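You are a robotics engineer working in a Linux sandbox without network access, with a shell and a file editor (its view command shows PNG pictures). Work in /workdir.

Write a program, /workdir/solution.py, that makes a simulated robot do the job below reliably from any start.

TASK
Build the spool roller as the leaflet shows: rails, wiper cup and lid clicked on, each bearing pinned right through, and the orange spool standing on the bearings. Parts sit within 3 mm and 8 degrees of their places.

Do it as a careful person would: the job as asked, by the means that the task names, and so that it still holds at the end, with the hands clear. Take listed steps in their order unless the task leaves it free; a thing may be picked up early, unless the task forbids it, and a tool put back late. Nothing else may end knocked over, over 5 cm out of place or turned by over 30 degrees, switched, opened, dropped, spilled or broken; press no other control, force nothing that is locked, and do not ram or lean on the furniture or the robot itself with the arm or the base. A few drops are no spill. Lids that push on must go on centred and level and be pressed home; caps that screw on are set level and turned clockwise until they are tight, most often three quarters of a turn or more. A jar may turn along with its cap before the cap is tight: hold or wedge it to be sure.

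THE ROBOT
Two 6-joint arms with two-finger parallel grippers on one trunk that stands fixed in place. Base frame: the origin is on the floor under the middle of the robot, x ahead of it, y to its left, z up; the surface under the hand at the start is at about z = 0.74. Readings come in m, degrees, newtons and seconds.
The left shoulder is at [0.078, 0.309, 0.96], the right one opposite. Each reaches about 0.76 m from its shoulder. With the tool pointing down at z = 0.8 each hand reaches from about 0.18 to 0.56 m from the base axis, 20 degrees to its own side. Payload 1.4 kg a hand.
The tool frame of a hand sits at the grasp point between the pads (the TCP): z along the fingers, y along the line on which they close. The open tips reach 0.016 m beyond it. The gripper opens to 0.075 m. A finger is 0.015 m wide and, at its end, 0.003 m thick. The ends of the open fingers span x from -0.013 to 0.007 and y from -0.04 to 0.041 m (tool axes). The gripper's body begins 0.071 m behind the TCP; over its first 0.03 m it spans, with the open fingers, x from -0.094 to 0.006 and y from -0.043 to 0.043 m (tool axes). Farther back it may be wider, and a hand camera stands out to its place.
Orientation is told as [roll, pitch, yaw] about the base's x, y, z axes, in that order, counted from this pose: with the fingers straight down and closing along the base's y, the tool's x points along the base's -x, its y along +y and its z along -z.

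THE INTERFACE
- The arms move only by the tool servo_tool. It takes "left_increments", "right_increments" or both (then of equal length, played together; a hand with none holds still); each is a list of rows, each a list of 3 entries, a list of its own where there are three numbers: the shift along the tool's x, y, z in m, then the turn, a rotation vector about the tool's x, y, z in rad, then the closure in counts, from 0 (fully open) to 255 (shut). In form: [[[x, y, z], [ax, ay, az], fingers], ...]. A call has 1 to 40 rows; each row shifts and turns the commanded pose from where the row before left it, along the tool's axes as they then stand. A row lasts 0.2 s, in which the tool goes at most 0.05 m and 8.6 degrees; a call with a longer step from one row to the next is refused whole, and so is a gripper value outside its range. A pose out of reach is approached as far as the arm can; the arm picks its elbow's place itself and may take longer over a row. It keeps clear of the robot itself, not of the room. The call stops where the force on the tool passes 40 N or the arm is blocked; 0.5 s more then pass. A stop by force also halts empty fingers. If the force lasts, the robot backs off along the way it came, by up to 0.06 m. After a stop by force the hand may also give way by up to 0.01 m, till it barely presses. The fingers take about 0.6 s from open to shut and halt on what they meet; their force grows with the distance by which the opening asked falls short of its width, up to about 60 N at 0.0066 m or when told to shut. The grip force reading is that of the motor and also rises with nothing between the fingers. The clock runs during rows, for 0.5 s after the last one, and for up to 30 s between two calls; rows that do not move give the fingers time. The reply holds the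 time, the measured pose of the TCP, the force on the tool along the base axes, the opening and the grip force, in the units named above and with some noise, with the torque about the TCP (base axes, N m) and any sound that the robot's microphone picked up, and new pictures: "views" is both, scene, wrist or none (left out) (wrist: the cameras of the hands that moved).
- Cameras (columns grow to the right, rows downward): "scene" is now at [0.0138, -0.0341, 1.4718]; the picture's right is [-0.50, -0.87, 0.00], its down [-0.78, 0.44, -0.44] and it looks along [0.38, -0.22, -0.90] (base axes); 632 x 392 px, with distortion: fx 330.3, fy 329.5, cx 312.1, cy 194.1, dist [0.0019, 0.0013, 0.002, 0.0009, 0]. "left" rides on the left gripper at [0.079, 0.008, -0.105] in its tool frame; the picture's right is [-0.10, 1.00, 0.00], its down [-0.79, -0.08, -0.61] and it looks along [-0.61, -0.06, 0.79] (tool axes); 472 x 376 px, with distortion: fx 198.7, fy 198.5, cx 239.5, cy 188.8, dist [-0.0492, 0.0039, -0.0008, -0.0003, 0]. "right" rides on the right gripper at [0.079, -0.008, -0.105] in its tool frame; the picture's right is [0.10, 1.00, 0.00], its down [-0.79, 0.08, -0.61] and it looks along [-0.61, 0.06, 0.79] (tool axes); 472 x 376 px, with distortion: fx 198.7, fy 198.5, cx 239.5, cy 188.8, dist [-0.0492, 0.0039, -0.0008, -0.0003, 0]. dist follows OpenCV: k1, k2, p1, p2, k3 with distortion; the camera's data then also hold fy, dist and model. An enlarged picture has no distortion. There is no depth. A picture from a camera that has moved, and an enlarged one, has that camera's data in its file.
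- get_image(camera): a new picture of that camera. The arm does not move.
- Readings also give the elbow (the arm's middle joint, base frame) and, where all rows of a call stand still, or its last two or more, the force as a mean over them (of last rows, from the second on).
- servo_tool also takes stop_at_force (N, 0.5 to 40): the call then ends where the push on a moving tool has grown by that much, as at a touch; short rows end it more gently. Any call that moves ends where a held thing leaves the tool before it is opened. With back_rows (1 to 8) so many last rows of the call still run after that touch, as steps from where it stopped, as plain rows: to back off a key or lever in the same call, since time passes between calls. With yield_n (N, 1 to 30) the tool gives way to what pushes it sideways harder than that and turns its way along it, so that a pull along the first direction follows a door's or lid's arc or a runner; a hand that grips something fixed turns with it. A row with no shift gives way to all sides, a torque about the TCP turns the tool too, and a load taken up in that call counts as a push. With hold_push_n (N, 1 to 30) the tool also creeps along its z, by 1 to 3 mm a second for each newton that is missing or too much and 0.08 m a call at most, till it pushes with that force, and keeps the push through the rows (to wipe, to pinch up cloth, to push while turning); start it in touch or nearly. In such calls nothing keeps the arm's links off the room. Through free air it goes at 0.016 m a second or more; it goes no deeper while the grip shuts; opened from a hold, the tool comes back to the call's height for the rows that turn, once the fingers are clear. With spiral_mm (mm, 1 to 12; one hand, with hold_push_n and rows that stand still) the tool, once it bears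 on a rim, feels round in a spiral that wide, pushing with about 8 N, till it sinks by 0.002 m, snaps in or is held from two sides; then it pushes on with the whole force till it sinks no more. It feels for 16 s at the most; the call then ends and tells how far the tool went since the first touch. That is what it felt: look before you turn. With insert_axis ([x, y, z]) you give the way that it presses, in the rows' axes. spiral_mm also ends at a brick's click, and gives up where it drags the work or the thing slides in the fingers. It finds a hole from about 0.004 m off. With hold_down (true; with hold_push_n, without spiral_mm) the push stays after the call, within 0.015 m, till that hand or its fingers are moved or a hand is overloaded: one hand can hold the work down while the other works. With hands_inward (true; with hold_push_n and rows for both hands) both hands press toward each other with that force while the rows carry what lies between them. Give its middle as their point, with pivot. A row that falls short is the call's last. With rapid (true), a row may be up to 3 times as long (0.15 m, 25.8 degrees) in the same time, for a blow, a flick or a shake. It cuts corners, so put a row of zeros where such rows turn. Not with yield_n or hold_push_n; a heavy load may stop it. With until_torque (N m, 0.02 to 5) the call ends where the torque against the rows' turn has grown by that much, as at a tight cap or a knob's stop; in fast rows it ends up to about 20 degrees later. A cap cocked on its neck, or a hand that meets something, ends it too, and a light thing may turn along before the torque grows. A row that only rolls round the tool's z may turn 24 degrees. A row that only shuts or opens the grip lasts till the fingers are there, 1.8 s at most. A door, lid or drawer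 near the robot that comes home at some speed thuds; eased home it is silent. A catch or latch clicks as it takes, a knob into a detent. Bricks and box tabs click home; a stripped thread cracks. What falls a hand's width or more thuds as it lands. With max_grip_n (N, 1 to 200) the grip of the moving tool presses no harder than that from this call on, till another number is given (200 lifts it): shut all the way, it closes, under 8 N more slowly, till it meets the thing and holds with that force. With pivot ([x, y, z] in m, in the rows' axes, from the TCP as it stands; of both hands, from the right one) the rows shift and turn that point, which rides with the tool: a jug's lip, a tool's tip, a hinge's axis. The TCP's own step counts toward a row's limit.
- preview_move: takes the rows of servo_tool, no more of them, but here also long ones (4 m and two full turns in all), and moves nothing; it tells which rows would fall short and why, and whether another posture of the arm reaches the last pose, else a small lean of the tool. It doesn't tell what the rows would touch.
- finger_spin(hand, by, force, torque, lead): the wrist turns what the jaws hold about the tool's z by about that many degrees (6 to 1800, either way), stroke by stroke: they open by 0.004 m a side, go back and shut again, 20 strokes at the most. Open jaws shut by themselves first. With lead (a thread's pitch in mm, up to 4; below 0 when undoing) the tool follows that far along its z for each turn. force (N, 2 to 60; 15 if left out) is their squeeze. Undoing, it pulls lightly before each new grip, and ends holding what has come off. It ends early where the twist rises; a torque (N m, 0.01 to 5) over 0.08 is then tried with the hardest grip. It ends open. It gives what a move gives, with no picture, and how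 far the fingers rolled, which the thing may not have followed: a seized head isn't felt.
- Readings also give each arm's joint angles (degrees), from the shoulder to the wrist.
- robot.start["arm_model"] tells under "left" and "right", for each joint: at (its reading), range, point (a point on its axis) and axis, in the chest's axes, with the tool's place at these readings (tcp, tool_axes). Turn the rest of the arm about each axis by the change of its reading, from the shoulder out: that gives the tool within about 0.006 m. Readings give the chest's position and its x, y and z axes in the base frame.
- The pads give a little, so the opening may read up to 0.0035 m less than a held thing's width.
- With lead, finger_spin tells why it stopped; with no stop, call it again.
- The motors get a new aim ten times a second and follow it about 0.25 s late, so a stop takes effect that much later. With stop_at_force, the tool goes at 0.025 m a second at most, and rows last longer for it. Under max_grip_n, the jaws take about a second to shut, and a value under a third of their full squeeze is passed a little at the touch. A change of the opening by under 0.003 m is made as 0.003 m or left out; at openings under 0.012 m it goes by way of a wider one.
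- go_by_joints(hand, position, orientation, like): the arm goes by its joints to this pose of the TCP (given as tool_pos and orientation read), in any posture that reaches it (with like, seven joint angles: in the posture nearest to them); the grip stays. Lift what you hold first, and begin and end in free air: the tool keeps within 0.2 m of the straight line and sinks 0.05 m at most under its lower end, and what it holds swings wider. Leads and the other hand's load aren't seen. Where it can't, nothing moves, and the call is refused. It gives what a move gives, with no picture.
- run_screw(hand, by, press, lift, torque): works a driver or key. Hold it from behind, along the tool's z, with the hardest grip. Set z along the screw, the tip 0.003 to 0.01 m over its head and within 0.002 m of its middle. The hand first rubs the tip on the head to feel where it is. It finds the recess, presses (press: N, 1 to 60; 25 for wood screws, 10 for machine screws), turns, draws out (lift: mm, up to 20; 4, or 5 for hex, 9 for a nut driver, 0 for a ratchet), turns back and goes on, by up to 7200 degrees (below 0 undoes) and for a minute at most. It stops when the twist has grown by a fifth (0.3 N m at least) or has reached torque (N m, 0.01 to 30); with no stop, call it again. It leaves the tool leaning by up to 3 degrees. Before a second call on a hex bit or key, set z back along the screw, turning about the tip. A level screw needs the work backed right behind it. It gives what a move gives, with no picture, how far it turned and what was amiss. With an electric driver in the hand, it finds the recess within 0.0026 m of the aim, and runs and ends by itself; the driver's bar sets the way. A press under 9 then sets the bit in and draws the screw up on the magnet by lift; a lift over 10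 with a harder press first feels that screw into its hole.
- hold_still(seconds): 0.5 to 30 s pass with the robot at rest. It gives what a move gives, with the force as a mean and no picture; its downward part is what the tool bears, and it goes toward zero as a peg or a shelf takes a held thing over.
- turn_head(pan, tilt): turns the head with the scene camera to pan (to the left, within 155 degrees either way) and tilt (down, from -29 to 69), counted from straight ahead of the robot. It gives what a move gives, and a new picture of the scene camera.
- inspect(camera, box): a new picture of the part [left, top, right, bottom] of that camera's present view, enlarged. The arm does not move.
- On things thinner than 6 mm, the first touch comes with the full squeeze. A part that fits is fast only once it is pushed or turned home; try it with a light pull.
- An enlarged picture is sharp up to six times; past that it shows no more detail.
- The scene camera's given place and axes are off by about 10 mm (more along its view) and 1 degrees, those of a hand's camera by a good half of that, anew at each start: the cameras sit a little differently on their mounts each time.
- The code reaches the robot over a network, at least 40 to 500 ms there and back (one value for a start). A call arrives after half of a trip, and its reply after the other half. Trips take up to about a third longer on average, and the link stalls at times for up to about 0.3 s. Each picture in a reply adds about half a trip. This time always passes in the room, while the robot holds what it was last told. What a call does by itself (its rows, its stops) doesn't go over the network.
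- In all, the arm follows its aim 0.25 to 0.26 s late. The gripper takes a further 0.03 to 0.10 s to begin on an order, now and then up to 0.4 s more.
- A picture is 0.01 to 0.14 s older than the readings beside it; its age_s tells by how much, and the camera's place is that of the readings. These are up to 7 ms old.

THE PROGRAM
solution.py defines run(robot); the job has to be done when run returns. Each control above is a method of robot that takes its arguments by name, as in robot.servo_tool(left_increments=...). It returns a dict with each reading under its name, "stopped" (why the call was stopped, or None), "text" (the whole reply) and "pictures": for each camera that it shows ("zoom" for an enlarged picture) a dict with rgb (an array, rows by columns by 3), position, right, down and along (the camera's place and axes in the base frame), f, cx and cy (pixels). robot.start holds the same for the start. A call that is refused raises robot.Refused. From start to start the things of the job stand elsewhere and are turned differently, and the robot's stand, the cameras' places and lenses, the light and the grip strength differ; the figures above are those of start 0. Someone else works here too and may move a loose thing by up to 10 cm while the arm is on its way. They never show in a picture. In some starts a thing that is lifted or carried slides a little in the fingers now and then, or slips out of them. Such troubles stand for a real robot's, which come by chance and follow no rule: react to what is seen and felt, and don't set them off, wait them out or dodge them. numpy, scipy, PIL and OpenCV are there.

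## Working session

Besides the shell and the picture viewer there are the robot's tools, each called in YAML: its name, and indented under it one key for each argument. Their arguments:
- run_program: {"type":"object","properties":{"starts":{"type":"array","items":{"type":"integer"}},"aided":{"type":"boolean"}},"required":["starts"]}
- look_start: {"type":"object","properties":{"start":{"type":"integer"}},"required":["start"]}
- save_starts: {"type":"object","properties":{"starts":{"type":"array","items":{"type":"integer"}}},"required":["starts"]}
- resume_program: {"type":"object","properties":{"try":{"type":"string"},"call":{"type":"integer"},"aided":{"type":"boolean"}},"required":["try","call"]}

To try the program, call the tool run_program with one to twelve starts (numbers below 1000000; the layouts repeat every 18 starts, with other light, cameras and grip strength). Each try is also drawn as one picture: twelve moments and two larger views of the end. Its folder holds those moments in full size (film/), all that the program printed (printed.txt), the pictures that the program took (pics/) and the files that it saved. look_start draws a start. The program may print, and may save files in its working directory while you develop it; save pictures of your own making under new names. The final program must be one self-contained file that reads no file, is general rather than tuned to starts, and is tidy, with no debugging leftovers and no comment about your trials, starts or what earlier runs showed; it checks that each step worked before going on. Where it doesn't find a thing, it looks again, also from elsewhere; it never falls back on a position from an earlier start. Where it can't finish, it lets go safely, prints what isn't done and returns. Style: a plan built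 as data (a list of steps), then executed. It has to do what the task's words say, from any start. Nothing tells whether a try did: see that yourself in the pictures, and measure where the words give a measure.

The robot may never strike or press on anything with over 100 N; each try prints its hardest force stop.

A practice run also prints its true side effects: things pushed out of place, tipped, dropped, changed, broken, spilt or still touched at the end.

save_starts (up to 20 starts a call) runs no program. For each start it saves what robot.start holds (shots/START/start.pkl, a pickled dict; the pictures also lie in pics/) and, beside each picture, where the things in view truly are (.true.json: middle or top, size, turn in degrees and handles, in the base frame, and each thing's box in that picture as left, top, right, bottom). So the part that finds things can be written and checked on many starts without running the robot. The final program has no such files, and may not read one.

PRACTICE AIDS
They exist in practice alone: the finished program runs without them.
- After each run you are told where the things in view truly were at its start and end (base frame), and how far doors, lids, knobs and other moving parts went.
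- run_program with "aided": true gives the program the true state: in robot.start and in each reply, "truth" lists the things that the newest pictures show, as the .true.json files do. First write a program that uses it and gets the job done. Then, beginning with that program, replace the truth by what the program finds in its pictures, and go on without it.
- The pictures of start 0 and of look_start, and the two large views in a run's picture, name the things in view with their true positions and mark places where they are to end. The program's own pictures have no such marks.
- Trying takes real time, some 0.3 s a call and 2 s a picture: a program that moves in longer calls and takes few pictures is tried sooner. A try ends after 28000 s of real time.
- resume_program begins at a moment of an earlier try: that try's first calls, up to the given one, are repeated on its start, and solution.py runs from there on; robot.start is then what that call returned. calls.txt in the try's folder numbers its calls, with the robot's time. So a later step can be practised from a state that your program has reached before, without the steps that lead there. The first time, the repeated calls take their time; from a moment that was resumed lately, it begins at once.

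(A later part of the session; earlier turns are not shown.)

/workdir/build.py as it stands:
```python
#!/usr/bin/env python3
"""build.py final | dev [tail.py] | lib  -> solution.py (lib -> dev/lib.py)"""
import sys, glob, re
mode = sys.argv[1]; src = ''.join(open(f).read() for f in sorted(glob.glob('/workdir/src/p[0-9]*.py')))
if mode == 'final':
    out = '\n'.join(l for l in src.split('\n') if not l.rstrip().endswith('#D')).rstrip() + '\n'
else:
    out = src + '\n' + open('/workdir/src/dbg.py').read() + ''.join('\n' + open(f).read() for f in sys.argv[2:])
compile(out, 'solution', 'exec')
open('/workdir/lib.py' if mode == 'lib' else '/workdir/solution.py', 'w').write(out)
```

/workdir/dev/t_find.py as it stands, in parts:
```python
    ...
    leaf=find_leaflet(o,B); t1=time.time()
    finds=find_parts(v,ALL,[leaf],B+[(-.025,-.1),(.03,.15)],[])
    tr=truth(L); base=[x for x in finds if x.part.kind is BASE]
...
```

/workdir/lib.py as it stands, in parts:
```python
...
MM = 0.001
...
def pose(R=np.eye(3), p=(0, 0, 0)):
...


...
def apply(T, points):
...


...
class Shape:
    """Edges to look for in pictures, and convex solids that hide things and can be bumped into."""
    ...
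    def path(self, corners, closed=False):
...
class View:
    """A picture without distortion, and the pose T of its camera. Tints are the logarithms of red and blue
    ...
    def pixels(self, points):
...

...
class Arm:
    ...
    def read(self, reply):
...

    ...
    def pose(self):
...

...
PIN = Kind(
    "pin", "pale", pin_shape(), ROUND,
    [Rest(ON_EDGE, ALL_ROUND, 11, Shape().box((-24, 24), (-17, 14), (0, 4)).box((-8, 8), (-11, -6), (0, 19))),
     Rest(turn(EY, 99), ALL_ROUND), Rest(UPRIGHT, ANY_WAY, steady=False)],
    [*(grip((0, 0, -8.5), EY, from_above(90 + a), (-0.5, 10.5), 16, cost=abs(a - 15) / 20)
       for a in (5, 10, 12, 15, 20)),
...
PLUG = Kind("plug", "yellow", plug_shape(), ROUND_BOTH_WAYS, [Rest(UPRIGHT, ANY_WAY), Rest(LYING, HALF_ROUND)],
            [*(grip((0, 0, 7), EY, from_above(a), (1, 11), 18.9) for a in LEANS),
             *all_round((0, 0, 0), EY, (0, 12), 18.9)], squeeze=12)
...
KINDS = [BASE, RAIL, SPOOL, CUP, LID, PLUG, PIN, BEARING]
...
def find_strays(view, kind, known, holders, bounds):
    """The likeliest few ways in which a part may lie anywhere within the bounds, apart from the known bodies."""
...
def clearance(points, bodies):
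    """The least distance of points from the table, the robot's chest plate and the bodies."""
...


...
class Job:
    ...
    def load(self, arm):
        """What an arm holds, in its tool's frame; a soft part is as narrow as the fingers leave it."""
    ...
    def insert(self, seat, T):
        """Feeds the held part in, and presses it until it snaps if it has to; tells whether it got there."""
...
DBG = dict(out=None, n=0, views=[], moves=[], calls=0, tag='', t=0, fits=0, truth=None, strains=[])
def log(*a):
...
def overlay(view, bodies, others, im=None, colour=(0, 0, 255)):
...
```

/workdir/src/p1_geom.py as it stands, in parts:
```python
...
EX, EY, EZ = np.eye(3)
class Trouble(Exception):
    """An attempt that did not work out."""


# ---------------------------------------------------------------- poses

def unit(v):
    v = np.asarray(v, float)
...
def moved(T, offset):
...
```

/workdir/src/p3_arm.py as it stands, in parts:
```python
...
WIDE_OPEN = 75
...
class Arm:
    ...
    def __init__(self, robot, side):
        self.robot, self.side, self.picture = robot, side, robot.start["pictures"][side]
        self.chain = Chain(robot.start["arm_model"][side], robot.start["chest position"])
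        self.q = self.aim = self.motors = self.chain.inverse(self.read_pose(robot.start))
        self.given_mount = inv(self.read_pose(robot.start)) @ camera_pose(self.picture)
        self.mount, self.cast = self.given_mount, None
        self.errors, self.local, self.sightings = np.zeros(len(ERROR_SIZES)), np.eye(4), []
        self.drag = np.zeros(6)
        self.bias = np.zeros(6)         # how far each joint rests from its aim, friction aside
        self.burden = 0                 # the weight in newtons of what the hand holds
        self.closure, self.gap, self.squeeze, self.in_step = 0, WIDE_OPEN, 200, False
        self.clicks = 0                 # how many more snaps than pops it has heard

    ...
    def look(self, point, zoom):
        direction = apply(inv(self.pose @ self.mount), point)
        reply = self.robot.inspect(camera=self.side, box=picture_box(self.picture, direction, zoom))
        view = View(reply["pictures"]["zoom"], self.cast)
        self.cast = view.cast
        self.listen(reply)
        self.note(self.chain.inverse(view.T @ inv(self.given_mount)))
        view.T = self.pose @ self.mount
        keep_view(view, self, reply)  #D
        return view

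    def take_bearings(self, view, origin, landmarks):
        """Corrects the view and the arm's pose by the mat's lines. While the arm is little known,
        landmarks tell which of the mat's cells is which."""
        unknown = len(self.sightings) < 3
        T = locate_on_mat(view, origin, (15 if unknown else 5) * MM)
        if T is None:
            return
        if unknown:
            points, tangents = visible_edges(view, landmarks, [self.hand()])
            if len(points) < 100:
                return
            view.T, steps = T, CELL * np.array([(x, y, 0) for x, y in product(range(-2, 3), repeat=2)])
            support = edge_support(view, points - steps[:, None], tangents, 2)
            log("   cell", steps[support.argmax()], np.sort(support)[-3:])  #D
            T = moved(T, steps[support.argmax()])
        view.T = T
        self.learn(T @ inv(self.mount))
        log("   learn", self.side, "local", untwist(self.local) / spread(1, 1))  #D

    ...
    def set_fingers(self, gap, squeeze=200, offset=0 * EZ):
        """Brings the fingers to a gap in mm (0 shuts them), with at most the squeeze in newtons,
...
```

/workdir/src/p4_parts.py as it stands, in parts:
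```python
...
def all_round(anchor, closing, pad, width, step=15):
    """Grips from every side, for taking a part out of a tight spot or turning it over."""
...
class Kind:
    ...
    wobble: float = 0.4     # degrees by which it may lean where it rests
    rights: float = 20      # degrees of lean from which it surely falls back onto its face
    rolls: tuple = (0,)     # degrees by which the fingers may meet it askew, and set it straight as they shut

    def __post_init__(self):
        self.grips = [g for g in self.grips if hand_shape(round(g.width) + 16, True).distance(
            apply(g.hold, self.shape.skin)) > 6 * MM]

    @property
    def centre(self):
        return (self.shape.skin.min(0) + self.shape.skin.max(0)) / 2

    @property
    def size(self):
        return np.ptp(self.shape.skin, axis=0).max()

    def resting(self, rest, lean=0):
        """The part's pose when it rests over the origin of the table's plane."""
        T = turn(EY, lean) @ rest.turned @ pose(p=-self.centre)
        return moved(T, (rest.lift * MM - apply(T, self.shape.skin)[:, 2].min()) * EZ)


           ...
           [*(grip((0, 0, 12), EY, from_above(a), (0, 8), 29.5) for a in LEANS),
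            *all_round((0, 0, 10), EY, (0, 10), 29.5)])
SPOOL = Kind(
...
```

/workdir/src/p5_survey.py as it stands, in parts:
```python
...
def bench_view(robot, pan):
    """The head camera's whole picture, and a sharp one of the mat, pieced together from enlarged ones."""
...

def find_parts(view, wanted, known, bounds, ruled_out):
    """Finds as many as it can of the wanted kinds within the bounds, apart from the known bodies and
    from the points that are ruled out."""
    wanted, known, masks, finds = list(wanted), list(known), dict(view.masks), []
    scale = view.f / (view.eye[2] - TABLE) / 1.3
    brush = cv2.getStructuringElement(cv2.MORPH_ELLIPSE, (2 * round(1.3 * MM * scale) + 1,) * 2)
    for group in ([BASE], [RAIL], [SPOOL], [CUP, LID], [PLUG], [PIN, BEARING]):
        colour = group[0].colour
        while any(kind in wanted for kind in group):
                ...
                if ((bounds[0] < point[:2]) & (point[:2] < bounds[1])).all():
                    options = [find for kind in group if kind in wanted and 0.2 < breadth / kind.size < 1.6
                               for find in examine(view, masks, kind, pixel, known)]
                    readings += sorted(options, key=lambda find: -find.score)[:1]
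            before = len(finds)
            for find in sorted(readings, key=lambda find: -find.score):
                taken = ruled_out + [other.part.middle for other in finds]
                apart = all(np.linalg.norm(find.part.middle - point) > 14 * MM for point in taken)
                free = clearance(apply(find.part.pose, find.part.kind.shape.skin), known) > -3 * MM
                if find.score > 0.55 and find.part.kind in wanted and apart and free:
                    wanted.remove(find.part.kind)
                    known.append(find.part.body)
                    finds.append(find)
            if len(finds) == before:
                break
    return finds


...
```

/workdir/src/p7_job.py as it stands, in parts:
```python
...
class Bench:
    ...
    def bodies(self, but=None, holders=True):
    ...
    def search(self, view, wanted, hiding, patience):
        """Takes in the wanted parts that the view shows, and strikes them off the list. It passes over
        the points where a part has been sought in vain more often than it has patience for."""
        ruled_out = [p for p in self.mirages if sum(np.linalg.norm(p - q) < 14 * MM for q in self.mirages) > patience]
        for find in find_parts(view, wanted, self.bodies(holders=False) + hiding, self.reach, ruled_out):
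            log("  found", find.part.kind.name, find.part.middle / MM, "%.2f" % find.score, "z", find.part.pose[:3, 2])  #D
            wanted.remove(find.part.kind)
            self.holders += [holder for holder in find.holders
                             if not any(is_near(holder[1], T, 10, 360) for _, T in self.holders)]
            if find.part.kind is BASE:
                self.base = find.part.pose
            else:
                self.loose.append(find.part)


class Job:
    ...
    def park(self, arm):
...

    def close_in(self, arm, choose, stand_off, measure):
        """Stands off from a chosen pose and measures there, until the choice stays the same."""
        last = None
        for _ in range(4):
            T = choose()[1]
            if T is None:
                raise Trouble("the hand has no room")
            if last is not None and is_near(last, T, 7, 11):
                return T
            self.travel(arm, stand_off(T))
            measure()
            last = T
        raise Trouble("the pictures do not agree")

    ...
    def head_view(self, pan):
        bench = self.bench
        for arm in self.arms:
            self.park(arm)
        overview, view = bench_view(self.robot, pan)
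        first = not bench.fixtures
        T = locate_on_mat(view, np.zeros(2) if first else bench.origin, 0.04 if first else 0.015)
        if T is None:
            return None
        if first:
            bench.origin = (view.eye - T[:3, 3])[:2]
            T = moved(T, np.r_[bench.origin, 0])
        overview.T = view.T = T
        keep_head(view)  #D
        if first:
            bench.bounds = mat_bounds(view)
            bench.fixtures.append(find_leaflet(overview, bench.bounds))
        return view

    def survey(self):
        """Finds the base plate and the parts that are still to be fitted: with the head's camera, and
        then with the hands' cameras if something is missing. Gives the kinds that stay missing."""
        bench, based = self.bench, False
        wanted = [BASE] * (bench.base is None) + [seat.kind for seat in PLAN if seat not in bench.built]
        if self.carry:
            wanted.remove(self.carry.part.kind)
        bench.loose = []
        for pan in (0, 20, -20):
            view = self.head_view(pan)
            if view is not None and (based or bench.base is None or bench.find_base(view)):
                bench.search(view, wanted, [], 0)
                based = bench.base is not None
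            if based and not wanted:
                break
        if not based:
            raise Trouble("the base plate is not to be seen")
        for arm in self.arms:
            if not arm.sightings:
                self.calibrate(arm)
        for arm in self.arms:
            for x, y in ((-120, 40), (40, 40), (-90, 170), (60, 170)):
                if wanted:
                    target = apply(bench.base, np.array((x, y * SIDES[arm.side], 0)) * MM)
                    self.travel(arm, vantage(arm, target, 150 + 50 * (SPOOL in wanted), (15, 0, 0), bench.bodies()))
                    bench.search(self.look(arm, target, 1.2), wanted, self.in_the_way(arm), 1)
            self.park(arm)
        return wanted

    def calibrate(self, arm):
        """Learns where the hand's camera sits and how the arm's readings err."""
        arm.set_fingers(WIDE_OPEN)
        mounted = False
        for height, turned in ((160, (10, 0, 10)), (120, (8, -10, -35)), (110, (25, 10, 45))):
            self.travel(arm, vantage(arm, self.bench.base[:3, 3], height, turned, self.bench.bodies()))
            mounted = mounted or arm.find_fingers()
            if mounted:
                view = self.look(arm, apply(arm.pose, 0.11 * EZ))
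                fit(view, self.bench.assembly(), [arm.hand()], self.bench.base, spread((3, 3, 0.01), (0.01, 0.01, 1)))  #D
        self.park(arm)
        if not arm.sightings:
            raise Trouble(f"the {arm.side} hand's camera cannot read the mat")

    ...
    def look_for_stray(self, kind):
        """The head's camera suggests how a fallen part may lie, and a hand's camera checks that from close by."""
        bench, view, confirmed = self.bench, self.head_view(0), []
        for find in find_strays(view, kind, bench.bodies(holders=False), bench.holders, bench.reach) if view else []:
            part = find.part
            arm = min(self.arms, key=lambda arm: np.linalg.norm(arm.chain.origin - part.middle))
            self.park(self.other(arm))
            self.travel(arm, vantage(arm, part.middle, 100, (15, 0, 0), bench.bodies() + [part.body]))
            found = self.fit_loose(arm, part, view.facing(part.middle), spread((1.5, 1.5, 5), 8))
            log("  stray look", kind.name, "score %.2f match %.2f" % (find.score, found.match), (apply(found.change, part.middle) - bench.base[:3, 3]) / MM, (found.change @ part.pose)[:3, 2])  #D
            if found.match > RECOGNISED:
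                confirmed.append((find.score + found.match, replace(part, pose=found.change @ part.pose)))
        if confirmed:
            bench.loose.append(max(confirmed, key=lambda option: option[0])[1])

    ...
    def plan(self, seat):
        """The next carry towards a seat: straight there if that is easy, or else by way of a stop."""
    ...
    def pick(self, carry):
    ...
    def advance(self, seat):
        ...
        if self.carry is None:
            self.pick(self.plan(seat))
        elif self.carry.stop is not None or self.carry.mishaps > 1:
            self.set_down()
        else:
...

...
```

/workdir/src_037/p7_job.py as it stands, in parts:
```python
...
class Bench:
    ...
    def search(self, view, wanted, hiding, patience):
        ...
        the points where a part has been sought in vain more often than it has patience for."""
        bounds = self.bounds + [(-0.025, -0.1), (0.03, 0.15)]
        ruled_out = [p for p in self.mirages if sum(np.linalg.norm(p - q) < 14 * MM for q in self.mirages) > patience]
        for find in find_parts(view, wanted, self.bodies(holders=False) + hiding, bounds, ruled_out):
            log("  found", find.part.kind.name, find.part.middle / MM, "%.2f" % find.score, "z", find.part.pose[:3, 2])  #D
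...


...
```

```bash
cd /workdir && cat > dev/t_hstray.py <<'EOF'
import sys; sys.path.insert(0,'/workdir/dev')
from data import *
import lib
lib.DBG['out']=open('/tmp/stray.log','w')
ims=[]
def shape(f,i):
    s=Shape(); s.__dict__.update(pickle.load(open(f+'/v/shape%d.pkl'%i,'rb')))
    return next((k.shape for k in KINDS if k.shape.skin.shape==s.skin.shape and np.allclose(k.shape.skin,s.skin)),s)
for s,kind in ((363,PIN),(355,PLUG),(358,PLUG),(359,PIN),(362,None)):
    f='/workdir/runs/040_start%d'%s; L=open(f+'/log.txt').read().split('\n')
    k=[i for i,l in enumerate(L) if 'stray look' in l][0]; n=int([l for l in L[:k] if l.startswith('  view')][-1].split()[1])
    kind={x.name:x for x in KINDS}[L[k].split()[2]]
    d=pickle.load(open(f+'/v/%03d.pkl'%n,'rb')); F=pickle.load(open(f+'/v/%03d_fit0.pkl'%n,'rb'))
    v=View(d['picture']); v.T=F['T']; others=[(shape(f,i),T) for i,T in F['others']]
    mid=apply(F['bodies'][0][1],kind.centre); t=time.time()
    holders=[b for b in others if len(b[0].points)==0 and len(b[0].solids)<3]; known=[b for b in others if not any(b is h for h in holders)]
    finds=find_strays(v,kind,known,holders,mid[:2]+[(-.03,-.03),(.03,.03)])
    print(s,kind.name,L[k],'\n    ',[('%.2f'%x.score,np.round((x.part.middle-mid)/MM).tolist(),np.round(x.part.pose[:3,2],2).tolist()) for x in finds],'%.0fs'%(time.time()-t))
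    im=overlay(v,[(kind.shape,F['change']@F['bodies'][0][1])],others,colour=(0,0,255))
    if finds: im=overlay(v,[finds[0].part.body],others,im,colour=(255,0,255))
    ims.append(cv2.resize(cv2.getRectSubPix(im,(200,180),tuple(map(float,v.pixels(mid)))),(400,360),interpolation=cv2.INTER_CUBIC))
cv2.imwrite('/tmp/m.png',np.hstack(ims))
EOF
python3 dev/t_hstray.py
```

```text
363 pin   stray look pin score 0.54 match 0.39 [ 64.7  -52.85   8.75] [ 0.61  0.57 -0.55] 
     [('0.35', [1.0, -6.0, 2.0], [-0.68, -0.5, 0.54]), ('0.34', [-104.0, -45.0, 88.0], [-0.78, 0.13, 0.61])] 3sTraceback (most recent call last):
  File "/workdir/dev/t_hstray.py", line 13, in <module>
    d=pickle.load(open(f+'/v/%03d.pkl'%n,'rb')); F=pickle.load(open(f+'/v/%03d_fit0.pkl'%n,'rb'))
                                                               ~~~~^^^^^^^^^^^^^^^^^^^^^^^^^^^^^
FileNotFoundError: [Errno 2] No such file or directory: '/workdir/runs/040_start355/v/135_fit0.pkl'
```

View /tmp/m.png

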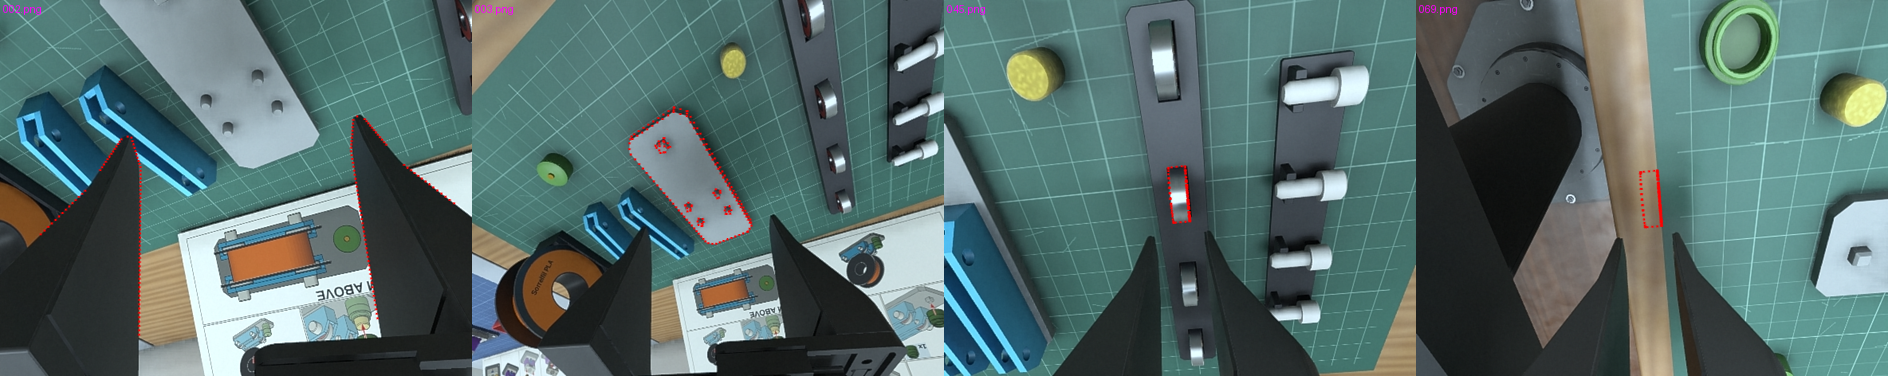

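```bash
cd /workdir && python3 - <<'EOF'
s=open('dev/t_hstray.py').read()
s=s.replace("""    k=[i for i,l in enumerate(L) if 'stray look' in l][0]; n=int([l for l in L[:k] if l.startswith('  view')][-1].split()[1])
""","""    for k in [i for i,l in enumerate(L) if 'stray look' in l]:
        n=int([l for l in L[:k] if l.startswith('  view')][-1].split()[1])
        if os.path.exists(f+'/v/%03d_fit0.pkl'%n): break
""")
open('dev/t_hstray.py','w').write(s)
EOF
python3 dev/t_hstray.py
```

```text
363 pin   stray look pin score 0.54 match 0.39 [ 64.7  -52.85   8.75] [ 0.61  0.57 -0.55] 
     [('0.35', [1.0, -6.0, 2.0], [-0.68, -0.5, 0.54]), ('0.34', [-104.0, -45.0, 88.0], [-0.78, 0.13, 0.61])] 3s
355 plug   stray look plug score 0.58 match 0.92 [-72.07  -4.24  50.17] [-0.07 -0.56  0.83] 
     [] 2s
358 plug   stray look plug score 0.46 match 0.44 [-57.38   4.97  39.06] [-0.39  0.92 -0.05] 
     [('0.38', [7.0, 11.0, -20.0], [0.6, -0.38, -0.71])] 3s
359 pin   stray look pin score 0.61 match 0.85 [-23.56 150.06  17.43] [-0.77  0.02 -0.64] 
     [('0.47', [-5.0, 5.0, 3.0], [-0.67, 0.03, -0.75]), ('0.33', [12.0, 1.0, -2.0], [-0.95, 0.25, 0.19]), ('0.32', [-7.0, 7.0, 9.0], [-0.37, -0.07, -0.93])] 3s
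362 rail   stray look rail score 0.82 match 0.86 [ 9.89  4.47 29.75] [-0.01  0.    1.  ] 
     [] 3s
```

View /tmp/m.png

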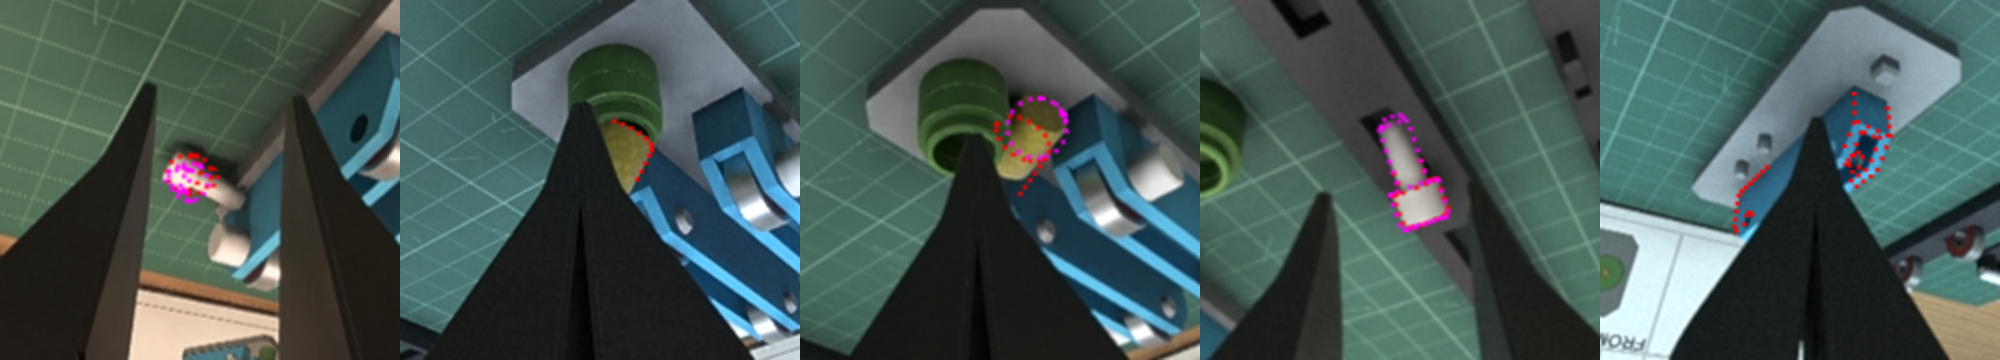

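```bash
cd /workdir && cat > /tmp/sub.py <<'EOF'
def sub(path, old, new):
    path = '/workdir/src/' + path if '/' not in path else path
    s = open(path).read()
    assert s.count(old) == 1, (path, s.count(old), old)
    open(path, 'w').write(s.replace(old, new))
EOF
python3 - <<'EOF'
import sys; sys.path.insert(0,'/tmp')
from sub import sub
p = 'p7_job.py'
sub(p, '''        bench = self.bench
        for arm in self.arms:
            self.park(arm)
        overview, view = bench_view(self.robot, pan)
''', '''        bench = self.bench
        overview, view = bench_view(self.robot, pan)
''')
sub(p, '''        bench, based = self.bench, False
''', '''        bench, based = self.bench, False
        self.stand_clear()
''')
sub(p, '''    def close_in(self''', '''    def stand_clear(self):
        """Parks both arms, with empty fingers opened so that they hide little from their camera."""
        for arm in self.arms:
            self.park(arm)
            if not self.load(arm):
                arm.set_fingers(WIDE_OPEN)

    def close_in(self''')
sub(p, '''        arm.set_fingers(WIDE_OPEN)
        mounted = False
''', '''        mounted = False
''')
sub(p, '''        bench, view, confirmed = self.bench, self.head_view(0), []
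        for find in find_strays(view, kind, bench.bodies(holders=False), bench.holders, bench.reach) if view else []:
''', '''        self.stand_clear()
        bench, view, confirmed = self.bench, self.head_view(0), []
        for find in find_strays(view, kind, bench.bodies(holders=False), bench.holders, bench.bounds) if view else []:
''')
sub(p, '''    @property
    def reach(self):
        """The least and greatest x and y at which parts are sought."""
        return self.bounds + [(-0.025, -0.1), (0.03, 0.15)]

''', '')
sub(p, '''        ruled_out = [p for p in self.mirages''', '''        bounds = self.bounds + [(-0.025, -0.1), (0.03, 0.15)]
        ruled_out = [p for p in self.mirages''')
sub(p, '''self.bodies(holders=False) + hiding, self.reach, ruled_out):''', '''self.bodies(holders=False) + hiding, self.holders, bounds, ruled_out):''')
sub('p5_survey.py', '''def find_parts(view, wanted, known, bounds, ruled_out):''', '''def find_parts(view, wanted, known, holders, bounds, ruled_out):''')
sub('p5_survey.py', '''                free = clearance(apply(find.part.pose, find.part.kind.shape.skin), known) > -3 * MM
''', '''                free = clearance(find.part.skin, known + holders * (not find.holders)) > -3 * MM
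''')
sub('p4_parts.py', '''    @property
    def middle(self):
        return apply(self.pose, self.kind.centre)
''', '''    @property
    def middle(self):
        return apply(self.pose, self.kind.centre)

    @property
    def skin(self):
        return apply(self.pose, self.kind.shape.skin)
''')
# replan when cramped
sub('p1_geom.py', '''    """An attempt that did not work out."""
''', '''    """An attempt that did not work out."""


class Cramped(Trouble):
    """A hand has less room than was planned."""
''')
sub(p, '''                raise Trouble("the hand has no room")''', '''                raise Cramped("the hand has no room")''')
sub(p, '''            self.pick(self.plan(seat))
        elif self.carry.stop is not None or self.carry.mishaps > 1:''', '''            with suppress(Cramped):
                self.pick(self.plan(seat))
        elif self.carry.stop is not None or self.carry.mishaps > 1 or self.carry.part.stray:''')
# colour cast
p = 'p3_arm.py'
sub(p, '''        self.mount, self.cast = self.given_mount, None
''', '''        self.mount, self.casts = self.given_mount, []
''')
sub(p, '''        view = View(reply["pictures"]["zoom"], self.cast)
        self.cast = view.cast
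''', '''        view = View(reply["pictures"]["zoom"], np.median(self.casts, 0) if len(self.casts) > 2 else None)
''')
sub(p, '''            T = moved(T, steps[support.argmax()])
''', '''            T = moved(T, steps[support.argmax()])
            self.casts.append(view.cast)
''')
sub(p, '''        landmarks tell which of the mat's cells is which."""''', '''        landmarks tell which of the mat's cells is which, and the camera's colour cast is noted."""''')
sub('p4_parts.py', '''            *all_round((0, 0, 10), EY, (0, 10), 29.5)])''', '''            *all_round((0, 0, 10), EY, (0, 10), 29.5)], rights=13)''')
EOF
sed -i 's/\[leaf\],B+/[leaf],[],B+/' dev/t_find.py; sed -i 's/b.reach/b.bounds/' dev/t_stray.py; python3 build.py lib && cd dev && sed -i 's/for kind,k in (.*/for kind,k in ((LID,1),(LID,2),(CUP,2)):/' t_top.py && (python3 t_top.py 0 2 5 > /tmp/a.txt & python3 t_top.py 4 9 15 > /tmp/b.txt; wait); cat /tmp/a.txt /tmp/b.txt | grep -v route
```

```text
0 lid 1 [ 0.41 -0.02] r14(5,0)>l10(30,48)T>r0 seat 1s
0 lid 2 [ 0.41 -0.02] r21(30,47)T>l10(30,48)T>r0 seat 3s
0 cup 2 [ 0.33 -0.12] l19(45,26)T>r9(45,25)T>r0 seat 2s
2 lid 1 [ 0.38 -0.11] r15(0,5)>l11(30,48)T>r1 seat 3s
2 lid 2 [ 0.38 -0.11] r21(30,47)T>l11(30,48)T>r1 seat 4s
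2 cup 2 [ 0.38 -0.09] l19(45,25)T>r10(45,28)T>r0 seat 2s
5 lid 1 [0.29 0.06] l14(0,0)>r10(45,33)T>r0 seat 2s
5 lid 2 [0.29 0.06] l20(45,32)T>r10(45,33)T>r0 seat 2s
5 cup 2 [ 0.29 -0.1 ] l19(45,28)T>r9(45,25)T>r0 seat 3s
4 lid 1 [0.38 0.07] l26(0,0)>r22(45,34)T>l0 seat 5s
4 lid 2 [0.38 0.07] l32(45,32)T>r22(45,34)T>l0 seat 7s
4 cup 2 [ 0.38 -0.09] r20(30,40)T>l10(30,45)T>l0 seat 3s
9 lid 1 [0.28 0.03] l15(0,0)>r10(45,32)T>r0 seat 5s
9 lid 2 [0.28 0.03] l20(30,47)T>r10(45,33)T>l0 seat 4s
9 cup 2 [ 0.28 -0.03] r19(30,40)T>l9(45,25)T>l0 seat 4s
15 lid 1 [ 0.33 -0.1 ] l15(5,0)>r10(45,33)T>r0 seat 4s
15 lid 2 [ 0.33 -0.1 ] l20(45,32)T>r10(45,33)T>r0 seat 2s
15 cup 2 [ 0.33 -0.1 ] l19(45,25)T>r10(45,25)T>r0 seat 3s
```

```bash
cd /workdir && python3 - <<'EOF'
import sys; sys.path.insert(0,'/tmp')
from sub import sub
sub('p7_job.py', '''hiding, self.holders, bounds, ruled_out):''', '''hiding, bounds, ruled_out):''')
sub('p5_survey.py', '''def find_parts(view, wanted, known, holders, bounds, ruled_out):''', '''def find_parts(view, wanted, known, bounds, ruled_out):''')
sub('p5_survey.py', '''clearance(find.part.skin, known + holders * (not find.holders))''', '''clearance(apply(find.part.pose, find.part.kind.shape.skin), known)''')
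sub('p4_parts.py', '''
    @property
    def skin(self):
        return apply(self.pose, self.kind.shape.skin)
''', '')
EOF
sed -i 's/\[leaf\],\[\],B+/[leaf],B+/' dev/t_find.py; grep -nE "DROP |TROUBLE|stray look|  plan|set down|^END" runs/040_start359/log.txt | cut -c1-140 | sed -n '8,50p'; echo; grep -nE "DROP |TROUBLE|stray look|^END|seated\?" runs/040_start36[12]/log.txt | grep -v "match 0.[6-9].* \[" | cut -c1-170 | head -30
```

```text
562:  plan left cost 1.6 [402.25 205.43 759.  ] stop None
643:  plan left cost 1.2 [450.24 205.48 758.99] stop None
726:  plan left cost 4.6 [498.06 205.49 759.  ] stop [360.53  34.71 747.95]
749:DROP far right pin travel 12/31 from [-32.03 159.51  83.47] t 669.8
751:TROUBLE far right pin the pin has left the fingers
807:  plan left cost 4.7 [546.17 205.54 758.99] stop [360.53  34.71 747.95]
837:  set down pin [-0.52 -0.46  0.01]
840:  plan right cost 1.2 [365.44  34.25 747.09] stop None
941:  plan left cost 4.6 [456.77 133.98 758.99] stop [325.02 -30.64 747.95]
950:TROUBLE near right pin the pin is not where it was
1016:  plan left cost 4.6 [460.81 134.6  759.  ] stop [325.02 -30.64 747.95]
1024:TROUBLE near right pin the pin is not where it was
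1312:  stray look pin score 0.61 match 0.85 [-23.56 150.06  17.43] [-0.77  0.02 -0.64]
1319:  stray look pin score 0.46 match 0.83 [-23.76 150.23  18.06] [-0.7   0.01 -0.71]
1326:  stray look pin score 0.41 match 0.53 [-21.75 149.83  18.06] [-0.98  0.17  0.01]
1333:  stray look pin score 0.33 match 0.39 [-22.95 150.66  25.06] [-0.24 -0.03 -0.97]
1336:  plan left cost 5.1 [457.98 135.12 757.4 ] stop [325.02 -30.64 747.95]
1368:  set down pin [-1.65 -0.68  0.23]
1370:  plan right cost 0.7 [324.32 -25.98 747.09] stop None
1450:  plan left cost 0.3 [414.46  79.87 754.  ] stop None
1520:  plan right cost 4.0 [613.6  -29.82 752.48] stop None
1578:  plan left cost 0.3 [315.22  53.22 752.  ] stop None
1593:DROP wiper lid lift from [-167.85   71.17   32.62] t 1394.4
1595:TROUBLE wiper lid the lid has left the fingers
1616:  plan left cost 0.3 [302.62  56.22 752.  ] stop None
1675:  plan right cost 1.5 [ 493.57 -254.26  815.97] stop None
1699:DROP spool travel 1/20 from [   9.29 -239.14  115.89] t 1499.6
1702:TROUBLE spool the spool has left the fingers
1715:  plan right cost 1.4 [ 493.51 -254.07  815.98] stop None
1788:END 0 left; t 1594.0 calls 922 cpu 127 strains [ 3.07  5.38  7.67 14.5 ]

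runs/040_start361/log.txt:423:DROP near right bearing standoff from [-20.19 -20.49  81.83] t 319.4
runs/040_start361/log.txt:425:TROUBLE near right bearing the bearing has left the fingers
runs/040_start361/log.txt:554:  seated? near right bearing match 0.00 [-0. -0. -0.]
runs/040_start361/log.txt:562:  seated? near right bearing match 0.00 [-0.85  0.73 -1.53]
runs/040_start361/log.txt:570:  seated? near right bearing match 0.00 [-0.93  0.91 -1.66]
runs/040_start361/log.txt:728:  stray look bearing score 0.50 match 0.00 [-102.14 -374.58   14.38] [-0.    0.95 -0.33]
runs/040_start361/log.txt:735:  stray look bearing score 0.48 match 0.00 [ -11.38 -376.22   13.29] [ 0.01 -0.96  0.27]
runs/040_start361/log.txt:749:  stray look bearing score 0.47 match 0.00 [  -6.22 -376.24   13.18] [-0.01  0.96 -0.27]
runs/040_start361/log.txt:768:TROUBLE near right bearing the fingers did not get the bearing
runs/040_start361/log.txt:849:TROUBLE near right bearing no bearing can be reached
runs/040_start361/log.txt:931:TROUBLE near right bearing no bearing can be reached
runs/040_start361/log.txt:1019:TROUBLE near right bearing the bearing is not where it was
runs/040_start361/log.txt:1021:END 9 left; t 658.9 calls 419 cpu 82 strains [2.45 4.65 6.44 6.69]
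runs/040_start362/log.txt:170:DROP left rail travel 26/33 from [ 7.97  4.92 75.56] t 91.0
runs/040_start362/log.txt:172:TROUBLE left rail the rail has left the fingers
runs/040_start362/log.txt:318:  seated? left rail match 0.35 [ 0.06 -2.18 -3.52]
runs/040_start362/log.txt:326:  seated? left rail match 0.42 [-0.73 -0.21 -0.96]
runs/040_start362/log.txt:334:  seated? left rail match 0.47 [-1.16  1.2  -0.18]
runs/040_start362/log.txt:613:DROP near left bearing travel 1/18 from [-32.84 150.4   56.76] t 356.0
runs/040_start362/log.txt:615:TROUBLE near left bearing the bearing has left the fingers
runs/040_start362/log.txt:1292:DROP wiper cup mouth from [-71.8   -0.36  36.84] t 908.9
runs/040_start362/log.txt:1421:DROP felt plug standoff from [-69.77  -0.5   75.67] t 1028.8
runs/040_start362/log.txt:1423:TROUBLE felt plug the plug has left the fingers
runs/040_start362/log.txt:1485:  seated? felt plug match 0.00 [ 0.  0. -0.]
runs/040_start362/log.txt:1500:  seated? felt plug match 0.00 [0.39 0.15 0.19]
runs/040_start362/log.txt:1533:DROP wiper lid travel 18/37 from [-116.09  -59.38   81.86] t 1152.0
runs/040_start362/log.txt:1535:TROUBLE wiper lid the lid has left the fingers
runs/040_start362/log.txt:1673:END 0 left; t 1264.9 calls 851 cpu 111 strains [2.67 5.1  8.3  9.33]
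```

```bash
cd /workdir && python3 mont.py /tmp/m.png 2 0.6 $(ls runs/040_start364/v/*head.png | tail -3 | head -1) $(ls runs/040_start358/v/*head.png | tail -1) $(ls runs/040_start361/v/*head.png | tail -1) $(ls runs/040_start365/v/*head.png | tail -1); grep -n "DROP " runs/040_start364/log.txt runs/040_start354/log.txt runs/040_start361/log.txt
```

```text
runs/040_start364/log.txt:931:DROP wiper cup mouth from [-71.75   0.73  35.17] t 795.8
runs/040_start364/log.txt:1136:DROP wiper lid mouth from [-71.08   0.91  62.69] t 962.6
runs/040_start364/log.txt:1233:DROP spool travel 5/19 from [  26.59 -197.83  131.97] t 1065.9
runs/040_start354/log.txt:1001:DROP felt plug travel 25/37 from [-54.1   88.23  88.74] t 848.6
runs/040_start354/log.txt:1114:DROP wiper lid travel 26/34 from [-84.64  -7.14 115.08] t 956.9
runs/040_start361/log.txt:423:DROP near right bearing standoff from [-20.19 -20.49  81.83] t 319.4
```

View /tmp/m.png

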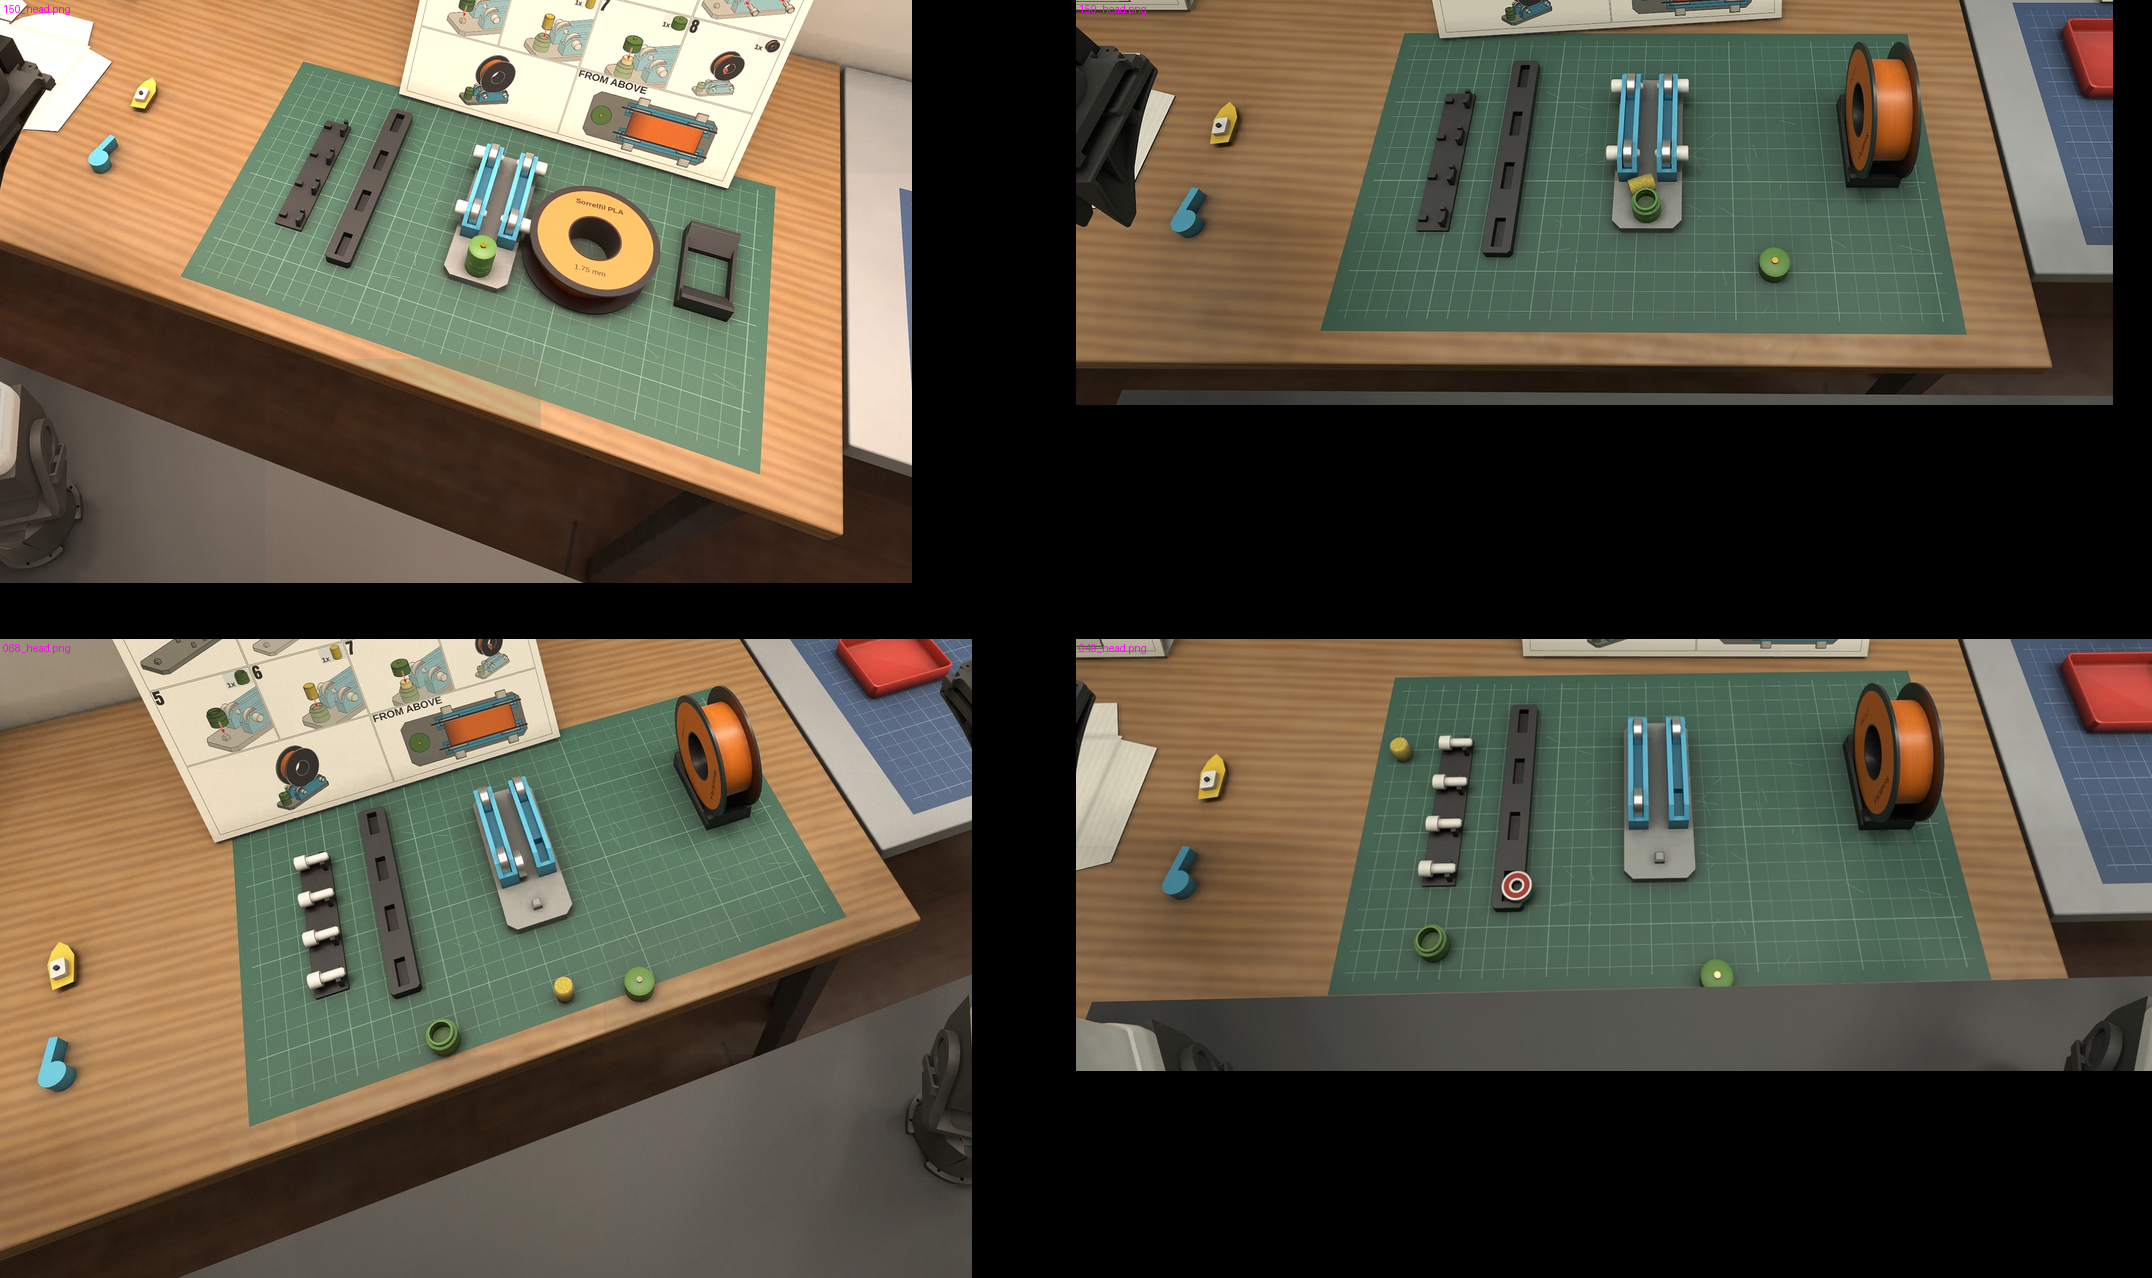

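```bash
cd /workdir && sed -i 's/^SHARE = .*/SHARE = dict(rail=.25, bearing=.15, pin=.25, cup=.5, plug=.4, lid=.6, spool=.5); STAGES = [.15, .7, .1, .05]/' dev/x_drop.py && python3 build.py dev dev/x_drop.py && python3 -c "import ast;ast.parse(open('solution.py').read())"
```

```text
(no output)
```

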